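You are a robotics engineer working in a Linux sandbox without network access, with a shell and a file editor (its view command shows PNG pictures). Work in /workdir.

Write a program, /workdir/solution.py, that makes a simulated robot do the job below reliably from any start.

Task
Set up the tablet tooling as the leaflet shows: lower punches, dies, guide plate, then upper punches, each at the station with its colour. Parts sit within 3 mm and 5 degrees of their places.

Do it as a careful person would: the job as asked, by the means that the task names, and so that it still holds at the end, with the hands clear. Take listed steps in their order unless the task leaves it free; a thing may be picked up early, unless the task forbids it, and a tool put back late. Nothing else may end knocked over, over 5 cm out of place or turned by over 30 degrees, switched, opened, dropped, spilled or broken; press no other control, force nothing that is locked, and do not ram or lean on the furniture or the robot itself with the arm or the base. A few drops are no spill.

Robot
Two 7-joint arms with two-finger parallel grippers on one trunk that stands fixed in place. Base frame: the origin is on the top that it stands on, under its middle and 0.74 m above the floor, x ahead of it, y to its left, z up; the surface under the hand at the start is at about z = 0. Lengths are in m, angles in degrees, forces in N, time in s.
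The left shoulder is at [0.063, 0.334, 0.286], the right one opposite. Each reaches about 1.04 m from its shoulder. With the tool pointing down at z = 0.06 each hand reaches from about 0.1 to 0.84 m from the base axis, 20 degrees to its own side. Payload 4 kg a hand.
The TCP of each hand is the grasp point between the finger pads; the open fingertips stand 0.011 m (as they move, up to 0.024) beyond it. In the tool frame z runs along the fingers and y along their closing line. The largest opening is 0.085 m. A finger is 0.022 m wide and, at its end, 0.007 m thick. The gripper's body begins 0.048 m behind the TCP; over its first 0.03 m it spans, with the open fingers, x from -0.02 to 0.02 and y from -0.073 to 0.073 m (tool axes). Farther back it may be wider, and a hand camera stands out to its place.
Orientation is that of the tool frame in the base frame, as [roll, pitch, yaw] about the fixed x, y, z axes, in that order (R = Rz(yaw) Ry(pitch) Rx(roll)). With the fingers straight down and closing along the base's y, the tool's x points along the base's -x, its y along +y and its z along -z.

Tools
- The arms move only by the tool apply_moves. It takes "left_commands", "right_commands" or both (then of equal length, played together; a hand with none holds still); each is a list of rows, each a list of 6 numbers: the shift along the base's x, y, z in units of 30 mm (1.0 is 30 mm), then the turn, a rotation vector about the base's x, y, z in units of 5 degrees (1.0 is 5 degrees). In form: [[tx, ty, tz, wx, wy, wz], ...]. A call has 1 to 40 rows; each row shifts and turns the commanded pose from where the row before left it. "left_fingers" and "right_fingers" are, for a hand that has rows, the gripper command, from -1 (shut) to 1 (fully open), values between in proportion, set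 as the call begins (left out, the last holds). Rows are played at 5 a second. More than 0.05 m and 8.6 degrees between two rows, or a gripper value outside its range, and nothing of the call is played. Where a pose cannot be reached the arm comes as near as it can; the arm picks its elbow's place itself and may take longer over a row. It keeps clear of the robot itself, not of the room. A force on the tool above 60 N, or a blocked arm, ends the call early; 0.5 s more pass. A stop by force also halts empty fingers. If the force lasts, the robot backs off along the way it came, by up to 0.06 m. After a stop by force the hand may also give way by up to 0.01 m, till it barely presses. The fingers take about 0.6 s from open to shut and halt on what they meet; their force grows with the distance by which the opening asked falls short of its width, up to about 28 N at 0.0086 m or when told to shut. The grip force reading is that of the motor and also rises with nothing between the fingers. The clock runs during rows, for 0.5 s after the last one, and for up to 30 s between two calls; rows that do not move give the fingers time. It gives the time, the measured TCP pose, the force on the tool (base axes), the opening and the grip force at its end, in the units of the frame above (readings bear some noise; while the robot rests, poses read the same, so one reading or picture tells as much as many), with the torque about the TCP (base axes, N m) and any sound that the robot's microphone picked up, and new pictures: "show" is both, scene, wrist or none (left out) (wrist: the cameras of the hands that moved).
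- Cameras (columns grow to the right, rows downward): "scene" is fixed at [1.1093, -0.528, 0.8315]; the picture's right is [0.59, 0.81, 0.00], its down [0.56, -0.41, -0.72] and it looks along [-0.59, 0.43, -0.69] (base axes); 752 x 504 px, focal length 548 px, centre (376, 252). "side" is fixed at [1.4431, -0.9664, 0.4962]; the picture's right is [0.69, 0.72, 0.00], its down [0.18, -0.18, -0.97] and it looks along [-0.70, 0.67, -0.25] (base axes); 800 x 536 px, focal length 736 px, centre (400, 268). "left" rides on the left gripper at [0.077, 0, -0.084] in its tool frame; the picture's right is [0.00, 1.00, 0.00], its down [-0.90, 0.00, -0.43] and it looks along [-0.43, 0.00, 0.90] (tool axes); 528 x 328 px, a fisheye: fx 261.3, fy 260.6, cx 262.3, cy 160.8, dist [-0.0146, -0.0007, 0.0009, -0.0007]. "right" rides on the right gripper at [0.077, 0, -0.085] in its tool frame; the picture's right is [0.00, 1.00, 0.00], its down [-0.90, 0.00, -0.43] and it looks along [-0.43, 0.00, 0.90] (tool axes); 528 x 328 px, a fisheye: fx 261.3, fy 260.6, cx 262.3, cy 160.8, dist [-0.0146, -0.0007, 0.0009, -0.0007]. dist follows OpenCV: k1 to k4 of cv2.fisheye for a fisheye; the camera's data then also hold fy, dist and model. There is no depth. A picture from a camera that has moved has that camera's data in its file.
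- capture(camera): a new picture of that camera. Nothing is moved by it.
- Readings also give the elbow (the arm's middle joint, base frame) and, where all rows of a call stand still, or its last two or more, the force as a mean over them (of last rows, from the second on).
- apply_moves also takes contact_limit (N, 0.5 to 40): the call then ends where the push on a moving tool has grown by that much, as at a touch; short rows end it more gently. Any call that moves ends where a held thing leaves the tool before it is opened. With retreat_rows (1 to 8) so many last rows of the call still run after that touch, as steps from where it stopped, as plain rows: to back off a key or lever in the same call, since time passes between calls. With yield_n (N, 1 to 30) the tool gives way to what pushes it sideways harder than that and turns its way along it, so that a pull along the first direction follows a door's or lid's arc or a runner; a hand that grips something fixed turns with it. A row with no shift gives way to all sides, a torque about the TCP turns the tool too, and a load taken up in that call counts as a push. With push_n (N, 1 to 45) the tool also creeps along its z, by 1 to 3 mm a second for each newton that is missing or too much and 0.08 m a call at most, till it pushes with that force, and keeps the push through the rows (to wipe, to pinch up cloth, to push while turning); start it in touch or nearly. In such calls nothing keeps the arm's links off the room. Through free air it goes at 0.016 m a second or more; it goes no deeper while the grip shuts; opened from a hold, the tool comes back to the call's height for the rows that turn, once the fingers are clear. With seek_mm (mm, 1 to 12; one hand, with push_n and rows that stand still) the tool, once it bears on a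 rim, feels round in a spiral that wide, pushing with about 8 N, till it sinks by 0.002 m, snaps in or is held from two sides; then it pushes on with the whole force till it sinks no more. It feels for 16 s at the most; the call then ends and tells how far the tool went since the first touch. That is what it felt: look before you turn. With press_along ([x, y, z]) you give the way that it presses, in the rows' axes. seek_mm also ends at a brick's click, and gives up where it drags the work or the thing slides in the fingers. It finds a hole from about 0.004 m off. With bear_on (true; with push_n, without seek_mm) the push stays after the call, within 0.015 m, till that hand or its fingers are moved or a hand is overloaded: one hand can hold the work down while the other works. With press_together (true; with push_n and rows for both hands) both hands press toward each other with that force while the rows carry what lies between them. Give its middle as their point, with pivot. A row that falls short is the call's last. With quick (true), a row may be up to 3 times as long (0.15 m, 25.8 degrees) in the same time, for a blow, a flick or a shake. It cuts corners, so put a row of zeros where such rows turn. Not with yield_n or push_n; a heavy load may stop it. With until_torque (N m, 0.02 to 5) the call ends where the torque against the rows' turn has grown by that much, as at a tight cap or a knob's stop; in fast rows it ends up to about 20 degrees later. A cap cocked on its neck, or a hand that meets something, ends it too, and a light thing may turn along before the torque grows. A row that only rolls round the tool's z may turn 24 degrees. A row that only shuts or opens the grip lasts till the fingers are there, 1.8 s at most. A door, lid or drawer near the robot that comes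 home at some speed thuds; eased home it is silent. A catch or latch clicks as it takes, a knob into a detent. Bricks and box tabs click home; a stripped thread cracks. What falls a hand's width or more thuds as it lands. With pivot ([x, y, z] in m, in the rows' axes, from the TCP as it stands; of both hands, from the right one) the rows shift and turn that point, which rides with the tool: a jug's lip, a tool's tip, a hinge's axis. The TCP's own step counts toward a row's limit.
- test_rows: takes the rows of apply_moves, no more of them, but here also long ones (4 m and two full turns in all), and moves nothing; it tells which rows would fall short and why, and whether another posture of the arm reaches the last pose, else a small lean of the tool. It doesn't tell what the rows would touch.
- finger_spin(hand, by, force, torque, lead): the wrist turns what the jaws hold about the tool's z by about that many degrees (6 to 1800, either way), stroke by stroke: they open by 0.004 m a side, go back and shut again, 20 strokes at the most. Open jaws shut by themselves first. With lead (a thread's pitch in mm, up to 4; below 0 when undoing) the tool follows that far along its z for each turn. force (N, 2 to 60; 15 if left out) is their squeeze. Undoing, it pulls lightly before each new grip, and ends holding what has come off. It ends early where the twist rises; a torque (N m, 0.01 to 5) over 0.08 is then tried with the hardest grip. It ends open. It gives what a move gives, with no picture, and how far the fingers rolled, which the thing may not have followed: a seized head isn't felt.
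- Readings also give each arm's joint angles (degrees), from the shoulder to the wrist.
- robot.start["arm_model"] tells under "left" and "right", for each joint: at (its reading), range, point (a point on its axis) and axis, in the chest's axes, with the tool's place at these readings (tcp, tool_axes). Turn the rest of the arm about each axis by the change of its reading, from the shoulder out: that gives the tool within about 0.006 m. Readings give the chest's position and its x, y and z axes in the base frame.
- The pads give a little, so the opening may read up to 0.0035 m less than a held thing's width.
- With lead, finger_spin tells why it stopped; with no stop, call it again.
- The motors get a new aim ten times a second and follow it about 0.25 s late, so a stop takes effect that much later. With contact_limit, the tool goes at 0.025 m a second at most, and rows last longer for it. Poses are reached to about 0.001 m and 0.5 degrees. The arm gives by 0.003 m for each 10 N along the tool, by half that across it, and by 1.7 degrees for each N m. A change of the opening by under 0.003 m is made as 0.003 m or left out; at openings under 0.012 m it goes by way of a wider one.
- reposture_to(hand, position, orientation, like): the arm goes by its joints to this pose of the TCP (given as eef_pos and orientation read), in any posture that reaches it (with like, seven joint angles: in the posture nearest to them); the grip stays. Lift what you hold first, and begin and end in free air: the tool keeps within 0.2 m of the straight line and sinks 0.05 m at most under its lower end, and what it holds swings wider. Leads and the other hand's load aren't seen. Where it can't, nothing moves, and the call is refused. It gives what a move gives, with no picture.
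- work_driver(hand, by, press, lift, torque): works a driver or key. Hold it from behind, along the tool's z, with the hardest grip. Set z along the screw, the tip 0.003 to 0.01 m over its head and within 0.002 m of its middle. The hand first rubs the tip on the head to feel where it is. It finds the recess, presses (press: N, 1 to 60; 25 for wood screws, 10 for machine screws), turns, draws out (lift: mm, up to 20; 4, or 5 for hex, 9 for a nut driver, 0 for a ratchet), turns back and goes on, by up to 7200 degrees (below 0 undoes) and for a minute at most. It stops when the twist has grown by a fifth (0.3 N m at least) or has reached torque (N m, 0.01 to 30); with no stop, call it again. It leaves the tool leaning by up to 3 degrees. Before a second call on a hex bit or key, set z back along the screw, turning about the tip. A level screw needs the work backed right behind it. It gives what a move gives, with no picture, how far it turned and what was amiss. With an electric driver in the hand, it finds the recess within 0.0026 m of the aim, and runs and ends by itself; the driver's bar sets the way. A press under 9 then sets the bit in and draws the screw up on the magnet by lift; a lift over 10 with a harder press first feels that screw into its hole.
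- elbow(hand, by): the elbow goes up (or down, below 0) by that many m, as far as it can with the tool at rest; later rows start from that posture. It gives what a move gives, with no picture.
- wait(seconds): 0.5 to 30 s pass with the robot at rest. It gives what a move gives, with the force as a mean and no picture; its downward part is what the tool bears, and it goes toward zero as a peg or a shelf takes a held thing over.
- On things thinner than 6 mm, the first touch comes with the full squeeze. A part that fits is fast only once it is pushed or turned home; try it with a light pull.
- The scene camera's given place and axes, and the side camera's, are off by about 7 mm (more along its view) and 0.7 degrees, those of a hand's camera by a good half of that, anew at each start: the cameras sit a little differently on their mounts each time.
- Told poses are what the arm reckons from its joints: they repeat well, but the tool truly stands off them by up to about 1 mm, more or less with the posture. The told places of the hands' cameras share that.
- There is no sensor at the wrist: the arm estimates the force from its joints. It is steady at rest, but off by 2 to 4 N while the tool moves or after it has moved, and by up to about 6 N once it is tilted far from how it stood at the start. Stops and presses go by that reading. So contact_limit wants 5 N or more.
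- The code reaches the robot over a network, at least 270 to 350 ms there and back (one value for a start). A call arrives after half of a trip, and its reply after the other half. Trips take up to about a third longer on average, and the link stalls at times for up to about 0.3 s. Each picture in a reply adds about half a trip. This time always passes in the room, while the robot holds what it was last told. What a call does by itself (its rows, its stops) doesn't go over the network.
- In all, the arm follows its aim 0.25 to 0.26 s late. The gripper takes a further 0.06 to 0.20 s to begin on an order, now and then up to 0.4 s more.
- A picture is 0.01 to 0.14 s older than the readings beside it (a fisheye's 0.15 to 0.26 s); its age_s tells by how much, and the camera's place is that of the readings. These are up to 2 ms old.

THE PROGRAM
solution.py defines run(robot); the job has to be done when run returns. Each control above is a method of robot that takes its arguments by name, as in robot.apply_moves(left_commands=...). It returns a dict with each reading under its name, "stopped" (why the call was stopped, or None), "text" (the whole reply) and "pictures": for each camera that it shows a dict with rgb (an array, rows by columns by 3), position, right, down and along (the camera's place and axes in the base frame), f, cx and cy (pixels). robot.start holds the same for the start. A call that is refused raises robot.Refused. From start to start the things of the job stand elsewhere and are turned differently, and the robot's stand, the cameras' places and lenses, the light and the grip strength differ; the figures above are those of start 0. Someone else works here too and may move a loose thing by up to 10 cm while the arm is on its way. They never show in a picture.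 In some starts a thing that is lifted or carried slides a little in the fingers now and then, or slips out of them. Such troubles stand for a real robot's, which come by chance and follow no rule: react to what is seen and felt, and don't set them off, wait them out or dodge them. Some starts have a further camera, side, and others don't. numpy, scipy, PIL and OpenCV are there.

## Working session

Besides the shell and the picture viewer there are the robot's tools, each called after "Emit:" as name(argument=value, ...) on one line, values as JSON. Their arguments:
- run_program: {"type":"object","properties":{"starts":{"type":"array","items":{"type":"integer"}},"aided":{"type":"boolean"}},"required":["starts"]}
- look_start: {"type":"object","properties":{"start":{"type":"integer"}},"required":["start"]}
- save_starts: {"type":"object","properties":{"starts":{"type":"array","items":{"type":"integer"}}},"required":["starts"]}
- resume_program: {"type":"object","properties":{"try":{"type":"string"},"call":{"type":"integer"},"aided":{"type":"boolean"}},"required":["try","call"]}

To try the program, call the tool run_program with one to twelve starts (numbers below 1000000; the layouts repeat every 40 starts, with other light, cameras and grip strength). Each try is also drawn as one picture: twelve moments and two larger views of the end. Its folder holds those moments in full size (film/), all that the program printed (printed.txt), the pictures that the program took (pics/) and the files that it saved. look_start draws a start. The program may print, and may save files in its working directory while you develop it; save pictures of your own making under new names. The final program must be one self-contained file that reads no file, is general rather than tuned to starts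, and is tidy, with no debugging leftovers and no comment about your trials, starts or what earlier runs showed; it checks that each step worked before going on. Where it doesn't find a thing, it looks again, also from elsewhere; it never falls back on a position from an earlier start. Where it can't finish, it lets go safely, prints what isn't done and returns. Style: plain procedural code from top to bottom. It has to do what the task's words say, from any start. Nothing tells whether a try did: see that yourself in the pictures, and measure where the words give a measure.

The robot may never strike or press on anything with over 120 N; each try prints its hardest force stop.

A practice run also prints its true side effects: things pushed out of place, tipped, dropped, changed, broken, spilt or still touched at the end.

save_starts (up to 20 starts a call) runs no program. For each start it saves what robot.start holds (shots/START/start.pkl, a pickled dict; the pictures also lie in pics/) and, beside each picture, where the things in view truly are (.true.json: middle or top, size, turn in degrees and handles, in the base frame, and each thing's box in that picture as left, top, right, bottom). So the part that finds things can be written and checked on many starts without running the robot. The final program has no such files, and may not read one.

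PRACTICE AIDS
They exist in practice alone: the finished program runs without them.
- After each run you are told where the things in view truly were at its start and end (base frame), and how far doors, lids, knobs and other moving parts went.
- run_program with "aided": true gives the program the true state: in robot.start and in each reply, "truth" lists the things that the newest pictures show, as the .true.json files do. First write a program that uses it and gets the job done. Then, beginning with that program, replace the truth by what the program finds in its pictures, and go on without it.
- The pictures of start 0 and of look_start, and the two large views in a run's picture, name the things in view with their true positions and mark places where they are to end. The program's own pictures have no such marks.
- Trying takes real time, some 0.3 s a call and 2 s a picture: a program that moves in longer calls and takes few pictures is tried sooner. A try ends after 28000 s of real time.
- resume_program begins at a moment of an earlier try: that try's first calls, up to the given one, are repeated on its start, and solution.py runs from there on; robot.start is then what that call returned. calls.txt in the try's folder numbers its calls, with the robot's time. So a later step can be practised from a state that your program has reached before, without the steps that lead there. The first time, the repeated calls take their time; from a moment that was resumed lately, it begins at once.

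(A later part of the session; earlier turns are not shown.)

```bash
cd /workdir && cat src/d_plan.py
```

```text
# ----------------------------------------------------------------------------- planning

SPINS = np.arange(0, 360, 5)
RELEASE_ROOM = 0.008


def make_grip(lean, width, height, bite, cost):
    """A way to hold a part: the tool leans from its axis about the closing line, and the fingertips
    reach by bite beyond the axis at this height. Its hold is the tool's pose in the part's frame."""
    rotation = turn("y", lean) @ TOOL_DOWN
    return SimpleNamespace(width=width, cost=cost, hold=(height * UP + (bite - fingertip(width)) * rotation[:, 2], rotation))


def top_grips(part):
    width, depth = {"lower punch": (2 * part.bulk[-1, 0], 0.015), "die": (0.03, 0.0095),
                    "guide plate": (0.032, 0.017), "upper punch": (0.025, 0.018)}[part.kind]
    return [make_grip(lean, width, part.length - depth + 0.00008 * abs(lean), 0.0, abs(lean) / 9)
            for lean in (0, 8, -8, 15, -15, 22, -22, 30, -30, 38, -38)]


def side_grips(part, at_ends=False):
    """Grips across a punch or die: those that let the other hand take its top, or those at its very ends."""
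    heights = {"lower punch": ((0.018, 0.026, 0.01), (0.028, 0.038, 0.01, 0.063)), "die": ((0.009, 0.004), (0.011,)),
               "upper punch": ((0.047, 0.038, 0.056, 0.03, 0.007), (0.062, 0.072, 0.091, 0.098, 0.008, 0.002))}[part.kind][at_ends]
    grips = []
    for height, lean, bite in itertools.product(heights, (0, 14, -14, -28, 28, 52)[:6 if at_ends else 4], (0.007, 0.004, 0.002)):
        width = 2 * max(radius for radius, foot, top in part.bulk if foot - 0.011 < height < top + 0.011)
        cost = 55 * abs(height - heights[0]) + abs(lean) / 10 + (0.007 - bite) * 300
        grips += [make_grip(side * (90 + lean), width, height, bite - 0.00015 * abs(lean), cost) for side in (-1, 1)]
    return grips


def hold_poses(pose, hold, spins):
    """Tool poses that have this hold on a part at this pose, turned about its axis."""
    turned = pose[1] @ turn("z", spins)
    return pose[0] + turned @ hold[0], turned @ hold[1]


def way_out(rotations):
    """The most upward direction in which the fingers slide off what lies between them."""
    closing = rotations[..., 1]
    return unit(UP - closing[..., 2:] * closing)


def rate(job, hand, poses, width, opening, solids, rise):
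    """What it costs to grip or let go at each of these tool poses and to rise from there; infinite where it cannot be."""
    positions, rotations = poses
    joints, margins = inverse(job.arms[hand], np.stack([positions, positions + rise * UP,
                                                        positions + rise * way_out(rotations)]), rotations)
    margin = margins.min(0) - 99 * (abs(joints - joints[0]).max((0, 2)) > 60)
    able = margin > 0
    costs = np.full(len(positions), np.inf)
    if able.any():
        (points, room), shut = hand_points(opening), skin(finger_boxes(width), 0.006)
        points, room = np.vstack([points, shut]), np.r_[room, np.zeros(len(shut))]
        able[able] = clearance(ground_solids(job), positions[able], rotations[able], points[room < 0.005]) > 0.0012
        gaps = clearance(solids, positions[able], rotations[able], points, room)
        costs[able] = (np.where(gaps > 0.001, (0.008 - gaps).clip(0) ** 2 * 1.2e5, np.inf)
                       + (12 - margin[able]).clip(0) / 5 + abs(joints[0, able, 4:]).max(1) / 200)
    return costs


def seat_of(job, hand, part):
    """Where this arm reckons a part's place on the head to be."""
    stations = job.stations[hand]
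    toward = stations["red"] - stations["middle"]
    return (stations.get(part.colour, stations["middle"]) * [1, 1, 0] + SEAT_HEIGHT[part.kind] * UP,
            turn("z", np.degrees(np.arctan2(toward[1], toward[0]))))


def hover_height(part):
    """How far above its seat a part is brought before it is lowered."""
    return (0.205 if part.kind == "upper punch" else POST_TOP + 0.016) - SEAT_HEIGHT[part.kind]


def rate_seat(job, hand, part, hold, width, spins):
    """Rates seating a part with this hold. Gives the costs and how far above its seat it has to be let go."""
    seat = seat_of(job, hand, part)
    drop = max(0.0, HEAD_TOP + 0.002 - place(compose(seat, hold), skin(finger_boxes(width), 1))[:, 2].min())
    solids = [solid for solid in standing_solids(job, part) if abs(solid[0][2] + solid[2][2] - HEAD_TOP) > 1e-6]
    poses = hold_poses(raised(seat, drop), hold, spins)
    return rate(job, hand, poses, width, width + RELEASE_ROOM, solids, hover_height(part) - drop), drop


def choose_grasp(job, part, pose, hands, grips, solids, to_seat, across=None):
    """The cheapest grasp on a part at this pose, or None. With to_seat it must also serve to seat the part;
    across is the closing line of a hand that holds it already."""
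    best = SimpleNamespace(cost=np.inf)
    for grip, hand in itertools.product(sorted(grips, key=lambda grip: grip.cost), hands):
        if grip.cost + 0.8 > best.cost:
            break
        poses = hold_poses(pose, grip.hold, SPINS)
        extra = grip.cost + (3 * abs(poses[1][..., 1] @ across) if across is not None else 0.0)
        extra = extra + np.where(poses[1][:, 2, 2] < -0.74, 16 * poses[1][:, 2, 1] ** 2, np.inf)
        if to_seat and np.isfinite(extra).any():
            onward = rate_seat(job, hand, part, grip.hold, grip.width, SPINS)[0]
            extra += np.tile(onward.reshape(4, -1).min(0), 4) if part.kind == "guide plate" else onward.min()
        for room, dearer in ((0.022, 0.0), (0.014, 0.6), (0.008, 2.0), (0.005, 4.0)):
            useful = extra + dearer < best.cost - 0.3
            if not useful.any():
                break
            costs = np.full(len(SPINS), np.inf)
            costs[useful] = rate(job, hand, (poses[0][useful], poses[1][useful]), grip.width, grip.width + room,
                                 solids, 0.12 if across is None else 0.035) + extra[useful] + dearer
            k = np.argmin(costs)
            if costs[k] < best.cost:
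                best = SimpleNamespace(cost=costs[k], hand=hand, width=grip.width, opening=grip.width + room,
                                       hold=compose((np.zeros(3), turn("z", SPINS[k])), grip.hold))
    return best if np.isfinite(best.cost) else None


def choose_push(job, part, solids):
    """A stroke of the shut fingers against an end of a lying part that takes it to where there is more room, or None."""
    best = SimpleNamespace(cost=np.inf)
    axis, floor = unit(part.pose[1][:, 2] * [1, 1, 0]), floor_at(job, middle_of(part))
    points = place(part.pose, part_points(part))
    rotations = np.array([turn("z", yaw) @ turn("y", lean) @ TOOL_DOWN for yaw in range(0, 360, 90) for lean in (0, 12, -12)])
    for length, end, veer in itertools.product((0.05, 0.08, 0.11, 0.14), (0, 1), (0, 18, -18)):
        way = turn("z", veer) @ axis * (1 - 2 * end)
        room = distance_to(solids, middle_of(part)[None] + length * way)[0]
        swept = distance_to(solids, points + np.linspace(0, length, 8)[:, None, None] * way).min()
        base = 15 * length + abs(veer) / 6 + (1 - end) + 150 * max(0.0, 0.035 - room)
        if room < 0.02 or swept < min(0.0, distance_to(solids, points).min()) - 0.002 or base > best.cost:
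            continue
        turned = turn("z", np.degrees(np.arctan2(way[1], way[0]))) @ rotations
        for hand, aside, height in itertools.product(HANDS, (0, 0.005, -0.005), (0.005, 0.009)):
            if base + 100 * (abs(aside) + height) + 0.8 > best.cost:
                continue
            tips = place(part.pose, end * part.length * UP) * [1, 1, 0] + aside * np.cross(UP, way) + (floor + height) * UP
            tools = tips - fingertip(0.0) * turned[..., 2]
            costs = base + 100 * (abs(aside) + height) + 0.2 * (np.arange(len(turned)) % 3 > 0) + np.max(
                [rate(job, hand, (tools + along * way, turned), 0.0, 0.0, solids + own, 0.12)
                 for along, own in ((-0.028, part_solids(part, part.pose)), (length / 3, []), (length - 0.012, []))], axis=0)
            k = np.argmin(costs)
            if costs[k] < best.cost:
                best = SimpleNamespace(cost=costs[k], hand=hand,
                                       stroke=[(tools[k] + along * way, turned[k]) for along in (-0.028, length - 0.012)])
    return best if np.isfinite(best.cost) else None


def plan_for(job, part):
    """What to do with a part where it is: seat it, pass it on, or only shift or push it to a better place."""
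    solids, tilt = standing_solids(job, part), tilt_of(part.pose)
    plans = []
    for purpose, trouble, weight in (("seat", 0, 1), ("pass", 10, 1), ("shift", 15, 1), ("push", 18, 0.2)):
        if any(plan.cost < trouble + 2 for plan in plans) or purpose in ("pass", "push") and (tilt < 20 or part.kind == "guide plate"):
            continue
        if purpose == "push":
            plan = choose_push(job, part, solids)
        else:
            grips = top_grips(part) if purpose == "seat" or tilt < 20 or part.kind == "guide plate" else side_grips(part, purpose == "shift")
            plan = choose_grasp(job, part, part.pose, HANDS, grips, solids, purpose == "seat")
        if plan:
            plan.purpose, plan.cost = purpose, trouble + weight * plan.cost
            plans.append(plan)
    return min(plans, key=lambda plan: plan.cost, default=None)


def choose_handover(job, part, giver):
    """Tool poses at which the giver can hold a part upright in the air for the other hand to take, the best first."""
    taker, width = other_hand(giver), job.grip_width[giver]
    solids = standing_solids(job, part)
    inward = unit(np.array([0.6, -job.arms[giver].mirror, 0.0]))
    options = []
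    for x, y, z in itertools.product((0.38, 0.45, 0.52, 0.59), np.arange(-0.16, 0.17, 0.08), (0.17, 0.22)):
        pose = np.array([x, y, z]), np.eye(3)
        if distance_to(solids, pose[0][None])[0] < 0.04 or np.linalg.norm((pose[0] - job.kit[0])[:2]) < 0.13:
            continue
        poses = hold_poses(pose, invert(job.in_hand[giver]), SPINS)
        facing = np.flatnonzero(poses[1][..., 2] @ inward > 0.6)
        poses = poses[0][facing], poses[1][facing]
        costs = rate(job, giver, poses, width, FULL_OPENING, solids, 0.02) + 3 * (1 - poses[1][..., 2] @ inward)
        costs += 8 * (z + abs(y) + abs(x - job.kit[0][0]) / 2)
        options += [(cost, position, rotation) for cost, position, rotation in zip(costs, *poses) if np.isfinite(cost)]
    for _, *tool in sorted(options, key=lambda option: option[0])[:40]:
        if clearance(solids, tool[0][None], tool[1][None], *hand_points(FULL_OPENING))[0] < 0.02:
            continue
        plan = choose_grasp(job, part, compose(tool, job.in_hand[giver]), [taker], top_grips(part),
                            solids + hand_solids(tool, width + 0.024), True, tool[1][:, 1])
        if plan and plan.cost < 5:
            yield tuple(tool)


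def choose_rest(job, part, hand, upright):
    """The tool pose at which a held part stands or lies on a free patch of the board, or None."""
    solids, hold = standing_solids(job, part), invert(job.in_hand[hand])
    spots = place(job.kit, [(x, y, BOARD_TOP) for x in np.arange(-0.06, 0.11, 0.02) for y in np.arange(-0.32, 0.33, 0.02)])
    free = distance_to(solids, spots + 0.012 * UP).clip(0, 0.07)
    best = np.inf, None
    for k in np.argsort(0.04 * np.linalg.norm(spots - job.kit[0], axis=1) - free)[:12]:
        rotation = np.eye(3)
        if not upright:
            rotation = turn("y", 90) @ max(turn("z", SPINS), key=lambda spun: (spun @ hold[1])[0, 2])
        origin = -rotation @ (part.length / 2 * UP) * [1, 1, 0]
        origin[2] = -(part_points(part) @ rotation.T)[:, 2].min()
        poses = hold_poses((spots[k], np.eye(3)), compose((origin, rotation), hold), SPINS)
        costs = rate(job, hand, (poses[0] + 0.002 * UP, poses[1]), job.grip_width[hand], job.grip_width[hand] + 0.02, solids, 0.12)
        costs += 100 * (0.035 - clearance(solids, *poses, place(job.in_hand[hand], part_points(part)))).clip(0)
        if costs.min() < best[0] - 0.3:
            best = costs.min(), (poses[0][np.argmin(costs)], poses[1][np.argmin(costs)])
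    return best[1]
```

```bash
cd /workdir && cat src/e_act.py src/z_run.py
```

```text
# ------------------------------------------------------------------------------ actions

TOUCH = 8.0


def go(job, hand, pose):
    if not travel(job, hand, pose):
        raise Mishap("no clear way for the arm")


def backed(pose, distance):
    return pose[0] + distance * way_out(pose[1]), pose[1]


def nearer_hand(job, point):
    return min(HANDS, key=lambda hand: np.linalg.norm(job.arms[hand].shoulder - point))


def note_pose(job, part, pose):
    part.pose = pose
    for hand in HANDS:
        if job.held[hand] is part:
            job.in_hand[hand] = compose(invert(tool_pose(job, hand)), pose)


def find_again(job, parts, near):
    """Searches for lost parts: round this point, then over the whole board, then over the table beyond it."""
    for part in parts:
        part.pose = None
    rounds = [[near * [1, 1, 0] + 0.05 * around(bearing) for bearing in (0, 120, 240)]] if near is not None else []
    rounds += [place(job.kit, [(x, y, 0.0) for y in np.arange(-0.39, 0.4, 0.13) for x in (-0.05, 0.13)]),
               place(job.kit, [(x, y, 0.0) for y in (-0.55, -0.43, 0.43, 0.55) for x in (-0.2, -0.04, 0.12)]
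                     + [(0.22, y, 0.0) for y in np.arange(-0.3, 0.31, 0.15)])]
    views = []
    for targets in rounds:
        for hand in HANDS:
            for target in targets:
                if nearer_hand(job, target) == hand:
                    park(job, other_hand(hand))
                    views += look(job, hand, target, 0.28, slant=24, unlike=views[-2:])
        search(job, views, [part for part in parts if not part.pose], tumbled=True)
        if all(part.pose for part in parts):
            return


def locate(job, hand, part):
    """Measures a loose part from close by and checks that its neighbours are still there. Gives the views."""
    park(job, other_hand(hand))
    views = []
    for _ in range(1 if tilt_of(part.pose) < 1 else 2):
        views += look(job, hand, middle_of(part), 0.19, slant=32, unlike=views)
    if not views:
        raise Mishap("no view of it")
    merit, pose = refine(job, part, part.pose, views)
    trace_note("locate", part, merit, pose)
    if merit < FAIR_MATCH:
        raise Mishap("it is not where it was seen")
    part.pose = pose
    lost = []
    for other in job.parts:
        if other is not part and other.pose and not other.seated and np.linalg.norm(middle_of(other) - middle_of(part)) < 0.13:
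            traces = [trace(other, other.pose, view, surroundings(job, other), 0.003) for view in views]
            if sum(t.length[t.coloured].sum() for t in traces) > 50 and refine(job, other, other.pose, views)[0] < 0.3:
                lost.append(other)
    if lost:
        print("neighbours lost", [other.name for other in lost])
        find_again(job, lost, middle_of(part))
    return views


def approach(job, part, plan, views):
    """Brings the open fingers round a part, with a last look on the way."""
    hand, tool = plan.hand, compose(part.pose, plan.hold)
    set_fingers(job, hand, plan.opening)
    way, tips = way_out(tool[1]), place(tool, fingertip(plan.opening) * UP)
    low = ((place(part.pose, part_points(part)) - tips) @ way).max() + 0.016
    go(job, hand, backed(tool, max(low + 0.012, (LOOSE_TOP + 0.022 - tips[2]) / way[2])))
    if not slide(job, hand, backed(tool, low)):
        raise Mishap("the hand was stopped above it")
    last = [photograph(job, hand)]
    merit, pose = refine(job, part, part.pose, last + views)
    check = fit_part(part, pose, last, surroundings(job, part), (0.001,) * 3 + (1,) * 3, (0.002,))[0]
    trace_note("last look %.2f" % check, part, merit, pose)
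    if check < 0.33 or np.linalg.norm(place(pose, part.band) - place(part.pose, part.band)) > 0.005:
        raise Mishap("it has moved")
    note_pose(job, part, pose)
    tool = compose(pose, plan.hold)
    depth = -clearance(ground_solids(job), tool[0][None], tool[1][None], skin(finger_boxes(plan.width), 0.006))[0]
    tool = raised(tool, max(0.0, depth + 0.001))
    if not (slide(job, hand, backed(tool, low)) and slide(job, hand, tool, contact_limit=TOUCH)):
        if np.linalg.norm(tool_pose(job, hand)[0] - tool[0]) > 0.003:
            raise Mishap("the fingers met something on the way down")


def grip(job, part, plan):
    """Shuts the fingers on a part and notes how it lies between them."""
    hand = plan.hand
    width = set_fingers(job, hand, 0.0)
    trace_note("grip %.1f of %.1f" % (width * 1000, plan.width * 1000), part, 0, part.pose)
    if not -0.0045 < width - plan.width < 0.0025:
        raise Mishap("the fingers did not shut on it")
    position, rotation = compose(invert(tool_pose(job, hand)), part.pose)
    squared = Rotation.align_vectors([rotation[:, 2] * [1, 0, 1]], [rotation[:, 2]])[0].as_matrix() @ rotation
    pinch = place(plan.hold, fingertip(plan.width) * UP) * UP
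    job.in_hand[hand] = place((position, rotation), pinch) * [1, 0, 1] - squared @ pinch, squared
    job.held[hand], job.grip_width[hand] = part, width


def take(job, part, plan, views):
    approach(job, part, plan, views)
    grip(job, part, plan)
    hand, lowest = plan.hand, place(part.pose, part_points(part))[:, 2].min()
    on_head = np.linalg.norm((middle_of(part) - job.kit[0])[:2]) < 0.075
    clear = SEAT_HEIGHT[part.kind] + hover_height(part) if on_head else LOOSE_TOP
    if not (slide(job, hand, raised(job.commanded[hand], 0.015), 0.04)
            and slide(job, hand, raised(job.commanded[hand], max(0.02, clear - lowest)))):
        raise Mishap("it could not be lifted")


def push(job, plan):
    """Pushes a part along with the shut fingers."""
    hand, (start, end) = plan.hand, plan.stroke
    set_fingers(job, hand, 0.0)
    go(job, hand, raised(start, LOOSE_TOP + 0.01))
    if not (slide(job, hand, raised(start, 0.05)) and slide(job, hand, start, contact_limit=TOUCH)):
        raise Mishap("the fingers met something on the way down")
    slide(job, hand, end, contact_limit=TOUCH + 4)
    slide(job, hand, (job.commanded[hand][0] + 0.006 * unit(start[0] - end[0]), end[1]))
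    slide(job, hand, raised(job.commanded[hand], LOOSE_TOP + 0.01))


def let_go(job, hand, room):
    job.held[hand] = None
    set_fingers(job, hand, job.grip_width[hand] + 0.0015 + room)


def pass_over(job, part, giver):
    """Turns a part upright in the air and has the other hand take it by its top."""
    taker = other_hand(giver)
    for _ in range(2):
        if not any(travel(job, giver, tool) for tool in itertools.islice(choose_handover(job, part, giver), 4)):
            raise Mishap("no place to pass it on")
        if check_hold(job, giver) or tilt_of(part.pose) < 8:
            break
    views = []
    for _ in range(2):
        views += look(job, taker, place(part.pose, (part.length - 0.02) * UP), 0.18, slant=45, unlike=views)
    merit, pose = refine(job, part, part.pose, views)
    trace_note("offered", part, merit, pose)
    if merit < 0.33:
        raise Mishap("it is not seen in the other hand")
    note_pose(job, part, pose)
    offer = tool_pose(job, giver)
    solids = standing_solids(job, part) + hand_solids(offer, job.grip_width[giver] + 0.024)
    plan = choose_grasp(job, part, pose, [taker], top_grips(part), solids, True, offer[1][:, 1])
    if not plan:
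        raise Mishap("the other hand cannot take it")
    approach(job, part, plan, views)
    grip(job, part, plan)
    let_go(job, giver, 0.022)
    offer = job.commanded[giver]
    if not (slide(job, giver, (offer[0] - 0.06 * offer[1][:, 2], offer[1])) and park(job, giver)):
        raise Mishap("the first hand could not draw back")


def set_down(job, part, hand):
    """Puts a held part on a free patch of the board or, failing that, on whatever lies below it."""
    tool = choose_rest(job, part, hand, upright=job.in_hand[hand][1][2, 2] < -0.7)
    if not (tool and travel(job, hand, raised(tool, LOOSE_TOP + 0.01))):
        tool = raised(job.commanded[hand], -place(part.pose, part_points(part))[:, 2].min())
    slide(job, hand, raised(tool, -0.003), contact_limit=TOUCH)
    trace_note("set down", part, 0, part.pose)
    let_go(job, hand, 0.02)
    slide(job, hand, backed(job.commanded[hand], 0.12))


def check_hold(job, hand):
    """Sees how far a part has slid down between the fingers. If it has turned too, measures it anew with both
    cameras. Tells whether it was unturned."""
    part, tool, helper = job.held[hand], tool_pose(job, hand), other_hand(hand)
    views, solids = [photograph(job, hand)], surroundings(job, part)
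    closing, upward = tool[1][:, 1], way_out(tool[1])
    frame = np.column_stack([np.cross(closing, upward), closing, upward])
    pinch = place(tool, (fingertip(job.grip_width[hand]) - 0.008) * UP)

    def best_fit(angles, doubt):
        starts = [(pinch + pivoted @ (part.pose[0] - pinch) - sunk * upward, pivoted @ part.pose[1])
                  for pivoted in (spin(np.radians(angle) * closing) for angle in angles) for sunk in (0.0, 0.006, 0.012)]
        return max((fit_part(part, start, views, solids, doubt, frame=frame) for start in starts), key=lambda fit: fit[0])

    unturned, sunken = best_fit([0], (0.00003, 0.0005, 0.003, 0.02, 0.02, 0.02))
    turned = (0, -10, 10, -22, 22, -36, 36), (0.002, 0.0003, 0.003, 0.3, 3, 2)
    merit, pose = best_fit(*turned)
    sunken = part.pose[0] + upward * ((sunken[0] - part.pose[0]) @ upward), part.pose[1]
    trace_note("in hand kept %.2f" % unturned, part, merit, sunken)
    if unturned > max(0.4, merit - 0.12):
        note_pose(job, part, sunken)
        return True
    side = closing * np.sign(closing @ (job.arms[helper].shoulder - tool[0]))
    views += look(job, helper, middle_of(part), 0.22, np.degrees(np.arctan2(side[1], side[0])), 62)
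    merit, pose = best_fit(*turned)
    park(job, helper)
    trace_note("SLID %d views" % len(views), part, merit, pose)
    if merit < 0.33:
        raise Mishap("it does not sit right in the fingers")
    note_pose(job, part, pose)
    return False


def seating_pose(job, hand, part):
    """The tool pose at which to let a held part go, and how far above its seat it is then."""
    hold = invert(job.in_hand[hand])
    spins = SPINS[SPINS % 90 == 0] if part.kind == "guide plate" else SPINS
    costs, drop = rate_seat(job, hand, part, hold, job.grip_width[hand] + 0.001, spins)
    poses = hold_poses(raised(seat_of(job, hand, part), drop), hold, spins)
    costs += (Rotation.from_matrix(poses[1] @ tool_pose(job, hand)[1].T).magnitude()
              * (3 if np.linalg.norm((poses[0][0] - tool_pose(job, hand)[0])[:2]) < 0.03 else 0.1))
    if not np.isfinite(costs.min()):
        raise Mishap("it cannot be seated as it is held")
    return (poses[0][np.argmin(costs)], poses[1][np.argmin(costs)]), drop


def seat(job, part, hand):
    """Carries a held part over its place, lowers it in, lets go and feels whether it is home."""
    tool, drop = seating_pose(job, hand, part)
    go(job, hand, raised(tool, hover_height(part) - drop))
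    check_hold(job, hand)
    tool, drop = seating_pose(job, hand, part)
    mouth = {"lower punch": HEAD_TOP + 0.004, "die": HEAD_TOP + 0.004, "guide plate": POST_TOP,
             "upper punch": 0.143}[part.kind] + 0.006 - SEAT_HEIGHT[part.kind] - drop
    if not (slide(job, hand, raised(tool, hover_height(part) - drop)) and slide(job, hand, raised(tool, mouth))):
        raise Mishap("the way down to its place was blocked")
    aim = raised(tool, 0.0 if drop else -0.003)
    for nudge in [np.zeros(3)] + list(0.0013 * around([0, 180, 90, 270])) + list(0.0026 * around(np.arange(30, 360, 60))):
        if nudge.any():
            slide(job, hand, raised((tool[0] + nudge, tool[1]), short + 0.005), 0.04)
        slide(job, hand, (aim[0] + nudge, aim[1]), contact_limit=TOUCH + 2)
        short = tool_pose(job, hand)[0][2] - tool[0][2]
        trace_note("lowered, short %.1f drop %.1f F %s" % (short * 1000, drop * 1000, job.reading[hand + "_ft_force"]), part, 0, part.pose)
        if short < 0.0045:
            break
    else:
        slide(job, hand, raised(tool, hover_height(part) - drop))
        raise Mishap("it does not go in")
    let_go(job, hand, RELEASE_ROOM)
    if not feel_home(job, part, hand):
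        raise Mishap("it is not home")


def feel_home(job, part, hand):
    """Touches the top of a part that has left the fingers at its place. It is seated if the top is at the right height."""
    home = seat_of(job, hand, part)
    rotation, top = job.commanded[hand][1], place(home, part.length * UP)
    lean = np.arccos(min(1.0, -rotation[2, 2]))
    edge = min(part.bulk[-1, 0] - 0.001, 0.011 * np.cos(lean)) * np.tan(lean)
    touch = top + edge * UP - fingertip(0.0) * rotation[:, 2], rotation
    clear = place(part.pose, part.length * UP)[2] - top[2] + 0.012
    slide(job, hand, raised(job.commanded[hand], touch[0][2] + clear - job.commanded[hand][0][2]))
    set_fingers(job, hand, 0.0)
    slide(job, hand, raised(touch, clear))
    met = not slide(job, hand, raised(touch, -0.009), contact_limit=TOUCH)
    proud = tool_pose(job, hand)[0][2] - touch[0][2]
    part.pose = raised(home, max(proud, 0.0))
    trace_note("felt %s %.1f" % (met, proud * 1000), part, 0, part.pose)
    slide(job, hand, raised(touch, max(hover_height(part) / 2, 0.05, proud + 0.02)))
    part.seated = met and abs(proud) < 0.003
    if part.seated:
        part.pose = home
    return part.seated


def clear_hands(job):
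    """Draws empty hands back from whatever they are near, and puts down what the others hold."""
    for hand in HANDS:
        if not job.held[hand]:
            pose = job.commanded[hand] = tool_pose(job, hand)
            if job.reading[hand + "_width"] < 0.04:
                set_fingers(job, hand, job.reading[hand + "_width"] + 0.012)
            if job.held[other_hand(hand)]:
                slide(job, hand, (pose[0] - 0.06 * pose[1][:, 2], pose[1]))
                park(job, hand)
            elif pose[0][2] < 0.2:
                slide(job, hand, backed(pose, min(0.12, 0.22 - pose[0][2])))
    for hand in HANDS:
        if job.held[hand]:
            set_down(job, job.held[hand], hand)


def recover(job, part, mishap):
    """Gets both hands empty and clear after a mishap, and finds the part anew unless it has dropped into its place."""
    if isinstance(mishap, Slip):
        home = seat_of(job, mishap.hand, part)
        if np.linalg.norm((part.pose[0] - home[0])[:2]) < 0.004 and feel_home(job, part, mishap.hand):
            return
    try:
        clear_hands(job)
    except Slip as slip:
        return recover(job, part, slip)
    find_again(job, [part], middle_of(part) if part.pose else None)


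def install(job, part, plan):
    """One attempt to bring a part from where it is to its seat, or at least to a better place."""
    views = locate(job, plan.hand, part)
    hand, plan = plan.hand, plan_for(job, part)
    if not plan:
        raise Mishap("there is no room to grip it")
    if plan.hand != hand:
        views = locate(job, plan.hand, part)
    trace_note("plan %s %s %.1f" % (plan.purpose, plan.hand, plan.cost), part, 0, part.pose)
    if plan.purpose == "push":
        push(job, plan)
        return find_again(job, [part], plan.stroke[1][0])
    take(job, part, plan, views)
    if plan.purpose == "shift":
        set_down(job, part, plan.hand)
        find_again(job, [part], middle_of(part))
    elif plan.purpose == "pass":
        pass_over(job, part, plan.hand)
        seat(job, part, other_hand(plan.hand))
    else:
        seat(job, part, plan.hand)


def trace_note(*what):
    pass


# ------------------------------------------------------------------------------ the job

ATTEMPTS = 7


def new_job(robot):
    job = SimpleNamespace(robot=robot, reading=robot.start, kit=None, stations={},
                          parts=[make_part(kind, colour) for kind in SEAT_HEIGHT
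                                 for colour in (["black"] if kind == "guide plate" else HUES)],
                          arms={hand: read_arm(robot.start, hand) for hand in HANDS},
                          mount={hand: (np.zeros(3), np.eye(3)) for hand in HANDS},
                          held=dict.fromkeys(HANDS), in_hand={}, grip_width={})
    job.commanded = {hand: tool_pose(job, hand) for hand in HANDS}
    return job


def do_step(job, kind):
    """Seats all parts of one kind, the easiest first."""
    while waiting := [part for part in job.parts if part.kind == kind and not part.seated]:
        plans = [(plan_for(job, part), part) for part in waiting if part.pose and part.attempts < ATTEMPTS]
        plans = [(plan, part) for plan, part in plans if plan]
        if not plans:
            if min(part.attempts for part in waiting) >= ATTEMPTS:
                raise Unfinished(f"the {waiting[0].name} could not be seated")
            for part in waiting:
                part.attempts += 3
            find_again(job, waiting, None)
            continue
        plan, part = min(plans, key=lambda pair: pair[0].cost + 3 * pair[1].attempts)
        part.attempts += 1
        try:
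            install(job, part, plan)
        except Mishap as mishap:
            print(f"{part.name}: {mishap}")
            recover(job, part, mishap)


def run(robot):
    job = new_job(robot)
    try:
        search(job, find_head(job), job.parts)
        if missing := [part for part in job.parts if not part.pose]:
            find_again(job, missing, None)
        for kind in SEAT_HEIGHT:
            do_step(job, kind)
    except Unfinished as reason:
        print(f"Stopped: {reason}.")
    for hand in HANDS:
        park(job, hand)
    undone = [part.name for part in job.parts if not part.seated]
    print("Not done: " + ", ".join(undone) if undone else "The tooling is set up.")
```

```bash
cd /workdir && cat dev/wrap.py dev/exp_drop.py dev/build.py dev/replay.py dev/rec.py dev/showrec.py dev/t_plan.py
```

```text
# ---- development wrapper: records every call
import pickle as _pk, time as _tm, traceback as _tb, sys as _sys
_run=run
_S={'n':0,'t':0,'truth':{},'log':None}
_print=print
def print(*a):
    _print('[%d]'%_S['n'],*a); _log(*a)
def _log(*a):
    _S['log'].write('[%d t=%.0f] '%(_S['n'],_S['t'])+' '.join(map(str,a))+'\n'); _S['log'].flush()
def trace_note(what,part,merit,pose):
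    t=_S['truth'].get(part.name); c=place(pose,part.length/2*UP); old=place(part.pose,part.length/2*UP) if part.pose else c
    _log('   ',part.name,what,'m=%.2f'%merit if merit else '','at',np.round(c*1e3,1),'tilt %.1f'%tilt_of(pose),'moved',np.round((c-old)*1e3,1),
         ('ERR %s tilt %d (%d)'%(np.round((c-t[0]['centre'])*1e3,1),t[0]['tilt'],t[1])) if t else '')
class _Rec:
    def __init__(s,robot):
        s._r=robot; s.Refused=robot.Refused; s.start=robot.start; s.f=open('rec.pkl','wb'); _S['log']=open('log.txt','w'); _S['n']=0; s._save('start',{},robot.start)
    def _save(s,name,kw,r):
        if isinstance(r,dict):
            for t in r.get('truth') or []:
                if name=='capture': _S['truth'][t['name'].replace('punch guide','guide')]=(t,_S['n'])
            _S['t']=r.get('clock',_S['t'])
            if r.get('pictures'):
                r=dict(r); r['pictures']={c:dict(p,rgb=cv2.imencode('.png',p['rgb'])[1]) for c,p in r['pictures'].items()}
        _pk.dump((name,kw,r),s.f); s.f.flush()
    def __getattr__(s,name):
        def call(**kw):
            _S['n']+=1
            try: r=getattr(s._r,name)(**kw)
            except s.Refused as e:
                _log('REFUSED',name,str(e)[:300]); s._save(name,kw,str(e)); raise
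            s._save(name,kw,r)
            extra=[l for l in r['text'].split('\n') if l and not l.startswith(('left_','right_','chest','clock','left joints','right joints')) and name!='capture']
            extra=[e for e in extra if 'changed by as much' not in e]
            if extra: _log(name,[e[:200] for e in extra])
            return r
        return call
def run(robot):
    t=_tm.time(); c=_tm.process_time()
    _run(_Rec(robot))
    print('real %.0f cpu %.0f'%(_tm.time()-t,_tm.process_time()-c))
_take=take
_rng=np.random.default_rng()
def take(job,part,plan,views):
    _take(job,part,plan,views)
    if part.attempts>1 or plan.purpose!='seat' or _rng.random()>(0.7 if part.kind=='guide plate' else 0.3): return
    hand=plan.hand; now=job.commanded[hand]; seat=raised(seat_of(job,hand,part),hover_height(part))
    f=_rng.uniform(0.15,0.95); way=seat[0]-part.pose[0]
    pose=now[0]+way*[f,f,min(1,1.4*f)]+0.01*UP, spin(np.r_[_rng.normal(size=2)*0.17,0])@now[1]
    if not travel(job,hand,pose): return
    job.held[hand]=None; v=unit(way*[1,1,0])*_rng.uniform(0.3,1.0)
    take_reading(job,job.robot.apply_moves(**{hand+'_commands':[[v[0],v[1],0.1,0,0,0]]*3+[[0.]*6],hand+'_fingers':0.3}))
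    job.commanded[hand]=tool_pose(job,hand)
    print('TESTDROP',part.name,'f=%.2f'%f,np.round(place(invert(job.kit),part.pose[0])*1e3))
    raise Slip(hand)
import glob,sys
s=''.join(open(f).read() for f in sorted(glob.glob('/workdir/src/*.py')))
open('/workdir/dev/main.py','w').write(s)
for a in sys.argv[1:]:
    if a.startswith('exp='): s+='\n\n'+open('/workdir/dev/exp_%s.py'%a[4:]).read()
if 'dev' in sys.argv: s+=open('/workdir/dev/wrap.py').read()
if 'only' not in sys.argv: open('/workdir/solution.py','w').write(s)
"""replays a recording through a program version; hooks collect state"""
import os; os.environ['OMP_NUM_THREADS']=os.environ['OPENBLAS_NUM_THREADS']='1'
import sys,copy,pickle,importlib,numpy as np; sys.path.insert(0,'/workdir/dev')
from rec import load
np.set_printoptions(precision=1,suppress=True,linewidth=170)
class End(BaseException): pass
class Robot:
    class Refused(Exception): pass
    def __init__(s,run): s.R=load(run); s.start=s.R[0][2]; s.n=0; s.truth={}
    def __getattr__(s,name):
        def call(**kw):
            s.n+=1
            if s.n>=len(s.R) or s.R[s.n][0]!=name: raise End(s.n)
            r=s.R[s.n][2]
            if isinstance(r,str): raise s.Refused(r)
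            if name=='capture':
                for t in r.get('truth') or []: s.truth[t['name'].replace('punch guide','guide')]=t
            return r
        return call
def replay(M,run):
    rb=Robot(run); mv=M.make_view
    def make_view(p,hand=None):
        v=mv(p,hand); v.rgb=p['rgb']; v.idx=rb.n; v.truth=dict(rb.truth); return v
    M.make_view=make_view
    try: M.run(rb)
    except End as e: print('replay ends at',e)
    M.make_view=mv
    return rb
def snap(job):
    rb=job.robot; job.robot=None; j=copy.deepcopy(job); job.robot=rb; return j
import pickle,cv2,numpy as np
def load(path):
    out=[]
    with open(path+'/rec.pkl','rb') as f:
        while True:
            try: name,kw,r=pickle.load(f)
            except EOFError: break
            if isinstance(r,dict) and r.get('pictures'):
                for c,p in r['pictures'].items(): p['rgb']=cv2.imdecode(p['rgb'],1)
            out.append((name,kw,r))
    return out
def views_of(M,R):
    """rebuild job + views from a recording"""
    class Rb: start=R[0][2]
    job=M.new_job(Rb); V=[]
    for i,(n,kw,r) in enumerate(R):
        if not isinstance(r,dict): continue
        if n=='capture' and kw['camera'] in M.HANDS:
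            h=kw['camera']
            class Rc:
                capture=staticmethod(lambda camera: r)
            job.robot=Rc
            v=M.photograph(job,h); v.idx=i; v.rgb=r['pictures'][h]['rgb']; v.truth=r.get('truth'); v.tool=M.tool_pose(job,h); v.width=job.reading[h+'_width']; V.append(v)
        elif 'left_eef_pos' in r: job.reading=r
    return job,V
import sys; sys.path.insert(0,'/workdir/dev')
from rec import *; from mont import mont
R=load(sys.argv[1]); ims=[];lab=[]
for i,(n,kw,r) in enumerate(R):
    if n=='capture': ims.append(r['pictures'][kw['camera']]['rgb'][...,::-1]); lab.append('%d %s'%(i,kw['camera']))
a=int(sys.argv[3]) if len(sys.argv)>3 else 0; b=int(sys.argv[4]) if len(sys.argv)>4 else len(ims)
mont(ims[a:b],3 if b-a<=12 else 4,sys.argv[2],lab[a:b]); print(len(ims))
from data import *
from t_search import parts
import json,time
def truth_job(k,flip=1):
    st=pickle.load(open(f'../shots/{k}/start.pkl','rb'))
    class Rb: start=st
    job=M.new_job(Rb); T={}
    for f in glob.glob(f'../shots/{k}/pics/*.true.json'):
        j=json.load(open(f)); j=j if isinstance(j,list) else j['things']
        for t in j: T[t['name'].replace('punch guide','guide')]=t
    h=T['tooling head']; mid=np.r_[h['centre'][:2],.089]; job.kit=(mid*[1,1,0],M.turn('z',h['yaw']-90))
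    for hand in M.HANDS: job.stations[hand]=dict(zip(['red','yellow','green','blue'],M.station_centres(mid,h['yaw']-135)),middle=mid)
    job.parts=parts()
    for q in job.parts:
        t=T.get(q.name)
        if not t: continue
        c=np.array(t['centre'])
        if t['tilt']<1: q.pose=(np.r_[c[:2],t['foot_top_z'][0]],M.turn('z',t['yaw']+45)); continue
        best=None
        for az in ([t['yaw']-90] if t['tilt']>60 else range(0,360,10)):
            R=M.turn('z',az)@M.turn('y',t['tilt']); pose=(c-R[:,2]*q.length/2,R)
            g=np.sort(M.distance_to(M.ground_solids(job)+M.kit_solids(job),M.place(pose,M.part_points(q))))[:20].mean()
            if best is None or g>best[0]: best=(g,pose)
        q.pose=best[1]
    return job
if __name__=='__main__':
  for k in map(int,sys.argv[1:]):
    job=truth_job(k); t0=time.time(); out=[]
    for kind in M.SEAT_HEIGHT:
        while todo:=[q for q in job.parts if q.kind==kind and not q.seated and q.pose]:
            plans=[M.plan_for(job,q) for q in todo]; i=np.argmin([p.cost if p else 99 for p in plans]); q,p=todo[i],plans[i]
            if not p: out.append(q.name+' NONE')
            elif p.purpose=='push': out.append('%s push %s %.1f %s'%(q.name,p.hand,p.cost,[M.place(M.invert(job.kit),M.place(t,.024*M.UP))*1e3 for t in p.stroke]))
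            else:
                R=q.pose[1]@p.hold[1]; c=p.cost%10 if p.purpose!='seat' else p.cost
                if c>3 or p.purpose!='seat': out.append('%s%s:%s %s %.1f t%.0f h%.0f r%.0f'%(q.colour[0],kind[0],p.purpose,p.hand[0],c,np.degrees(np.arccos(-R[2,2])),M.place(p.hold,M.fingertip(p.width)*M.UP)[2]*1e3,(p.opening-p.width)*1e3))
            q.seated=True; q.pose=M.seat_of(job,'left',q)
    print(k,'%.0fs'%(time.time()-t0),' | '.join(out),flush=True)
```

```bash
cd /workdir && grep -n "green lower" runs/012_start27/log.txt | cut -c1-220 | head -60; cat runs/012_start27/printed.txt | tail -30
```

```text
21:[112 t=321]     green lower punch locate m=0.60 at [ 884.9 -194.4   35. ] tilt 0.0 moved [-0.5 -0.1 -0.1] ERR [-1.1  0.6 -0. ] tilt 0 (112)
22:[112 t=321]     green lower punch plan seat right 4.0  at [ 884.9 -194.4   35. ] tilt 0.0 moved [0. 0. 0.] ERR [-1.1  0.6 -0. ] tilt 0 (112)
23:[116 t=330]     green lower punch last look 0.25 m=0.62 at [ 884.8 -194.4   35. ] tilt 0.0 moved [-0.1 -0.   0. ] ERR [-1.2  0.6 -0. ] tilt 0 (116)
24:[116 t=330] green lower punch: it has moved
25:[127 t=360]     green lower punch locate m=0.67 at [ 885.2 -194.1   35. ] tilt 0.0 moved [ 0.2  0.1 -0. ] ERR [-0.8  0.9 -0. ] tilt 0 (127)
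26:[127 t=360]     green lower punch plan seat right 4.0  at [ 885.2 -194.1   35. ] tilt 0.0 moved [0. 0. 0.] ERR [-0.8  0.9 -0. ] tilt 0 (127)
27:[131 t=373]     green lower punch last look 0.22 m=0.66 at [ 885.  -194.3   35. ] tilt 0.0 moved [-0.2 -0.1  0.1] ERR [-1.   0.7  0. ] tilt 0 (131)
28:[131 t=373] green lower punch: it has moved
29:[142 t=403]     green lower punch locate m=0.69 at [ 885.4 -193.9   35. ] tilt 0.0 moved [0.1 0.1 0. ] ERR [-0.6  1.1 -0. ] tilt 0 (142)
30:[142 t=403]     green lower punch plan seat right 4.0  at [ 885.4 -193.9   35. ] tilt 0.0 moved [0. 0. 0.] ERR [-0.6  1.1 -0. ] tilt 0 (142)
31:[146 t=416]     green lower punch last look 0.24 m=0.67 at [ 885.2 -193.9   35. ] tilt 0.0 moved [-0.2 -0.   0. ] ERR [-0.8  1.1  0. ] tilt 0 (146)
32:[146 t=416] green lower punch: it has moved
33:[157 t=446]     green lower punch locate m=0.69 at [ 885.4 -194.7   35. ] tilt 0.0 moved [ 0.1 -0.5  0.1] ERR [-0.6  0.3 -0. ] tilt 0 (157)
34:[157 t=446]     green lower punch plan seat right 4.0  at [ 885.4 -194.7   35. ] tilt 0.0 moved [0. 0. 0.] ERR [-0.6  0.3 -0. ] tilt 0 (157)
35:[161 t=458]     green lower punch last look 0.26 m=0.65 at [ 885.2 -194.6   35. ] tilt 0.0 moved [-0.2  0.   0. ] ERR [-0.8  0.4 -0. ] tilt 0 (161)
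36:[161 t=458] green lower punch: it has moved
49:[216 t=610]     green lower punch locate m=0.66 at [ 885.1 -193.9   35. ] tilt 0.0 moved [ 0.3  0.5 -0. ] ERR [-0.9  1.1 -0. ] tilt 0 (216)
50:[216 t=610]     green lower punch plan seat right 4.0  at [ 885.1 -193.9   35. ] tilt 0.0 moved [0. 0. 0.] ERR [-0.9  1.1 -0. ] tilt 0 (216)
51:[220 t=623]     green lower punch last look 0.28 m=0.68 at [ 885.  -193.9   35. ] tilt 0.0 moved [-0.1 -0.1  0. ] ERR [-1.   1.1 -0. ] tilt 0 (220)
52:[220 t=623] green lower punch: it has moved
53:[230 t=653]     green lower punch locate m=0.66 at [ 884.9 -194.    35. ] tilt 0.0 moved [-0.1  0.2  0. ] ERR [-1.1  1.  -0. ] tilt 0 (230)
54:[230 t=653]     green lower punch plan seat right 4.0  at [ 884.9 -194.    35. ] tilt 0.0 moved [0. 0. 0.] ERR [-1.1  1.  -0. ] tilt 0 (230)
55:[234 t=666]     green lower punch last look 0.25 m=0.66 at [ 884.8 -194.2   35. ] tilt 0.0 moved [-0.  -0.2  0. ] ERR [-1.2  0.8  0. ] tilt 0 (234)
56:[234 t=666] green lower punch: it has moved
57:[244 t=695]     green lower punch locate m=0.68 at [ 885.1 -193.9   35. ] tilt 0.0 moved [-0.1  0.2  0.1] ERR [-0.9  1.1 -0. ] tilt 0 (244)
58:[244 t=695]     green lower punch plan seat right 4.0  at [ 885.1 -193.9   35. ] tilt 0.0 moved [0. 0. 0.] ERR [-0.9  1.1 -0. ] tilt 0 (244)
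59:[248 t=708]     green lower punch last look 0.22 m=0.64 at [ 885. -194.   35.] tilt 0.0 moved [-0.2 -0.1  0. ] ERR [-1.  1.  0.] tilt 0 (248)
60:[248 t=708] green lower punch: it has moved
61:[321 t=888] Stopped: the green lower punch could not be seated.
62:[323 t=898] Not done: green lower punch, blue lower punch, red die, yellow die, green die, blue die, guide plate, red upper punch, yellow upper punch, green upper punch, blue upper punch
[57] TESTDROP blue lower punch f=0.18 [  57. -207.  138.]
[57] blue lower punch: it slipped out of the fingers
[101] TESTDROP red lower punch f=0.91 [ 42. -53. 166.]
[101] red lower punch: it slipped out of the fingers
[116] green lower punch: it has moved
[131] green lower punch: it has moved
[146] green lower punch: it has moved
[161] green lower punch: it has moved
[220] green lower punch: it has moved
[234] green lower punch: it has moved
[248] green lower punch: it has moved
[321] Stopped: the green lower punch could not be seated.
[323] Not done: green lower punch, blue lower punch, red die, yellow die, green die, blue die, guide plate, red upper punch, yellow upper punch, green upper punch, blue upper punch
[323] real 1079 cpu 148
```

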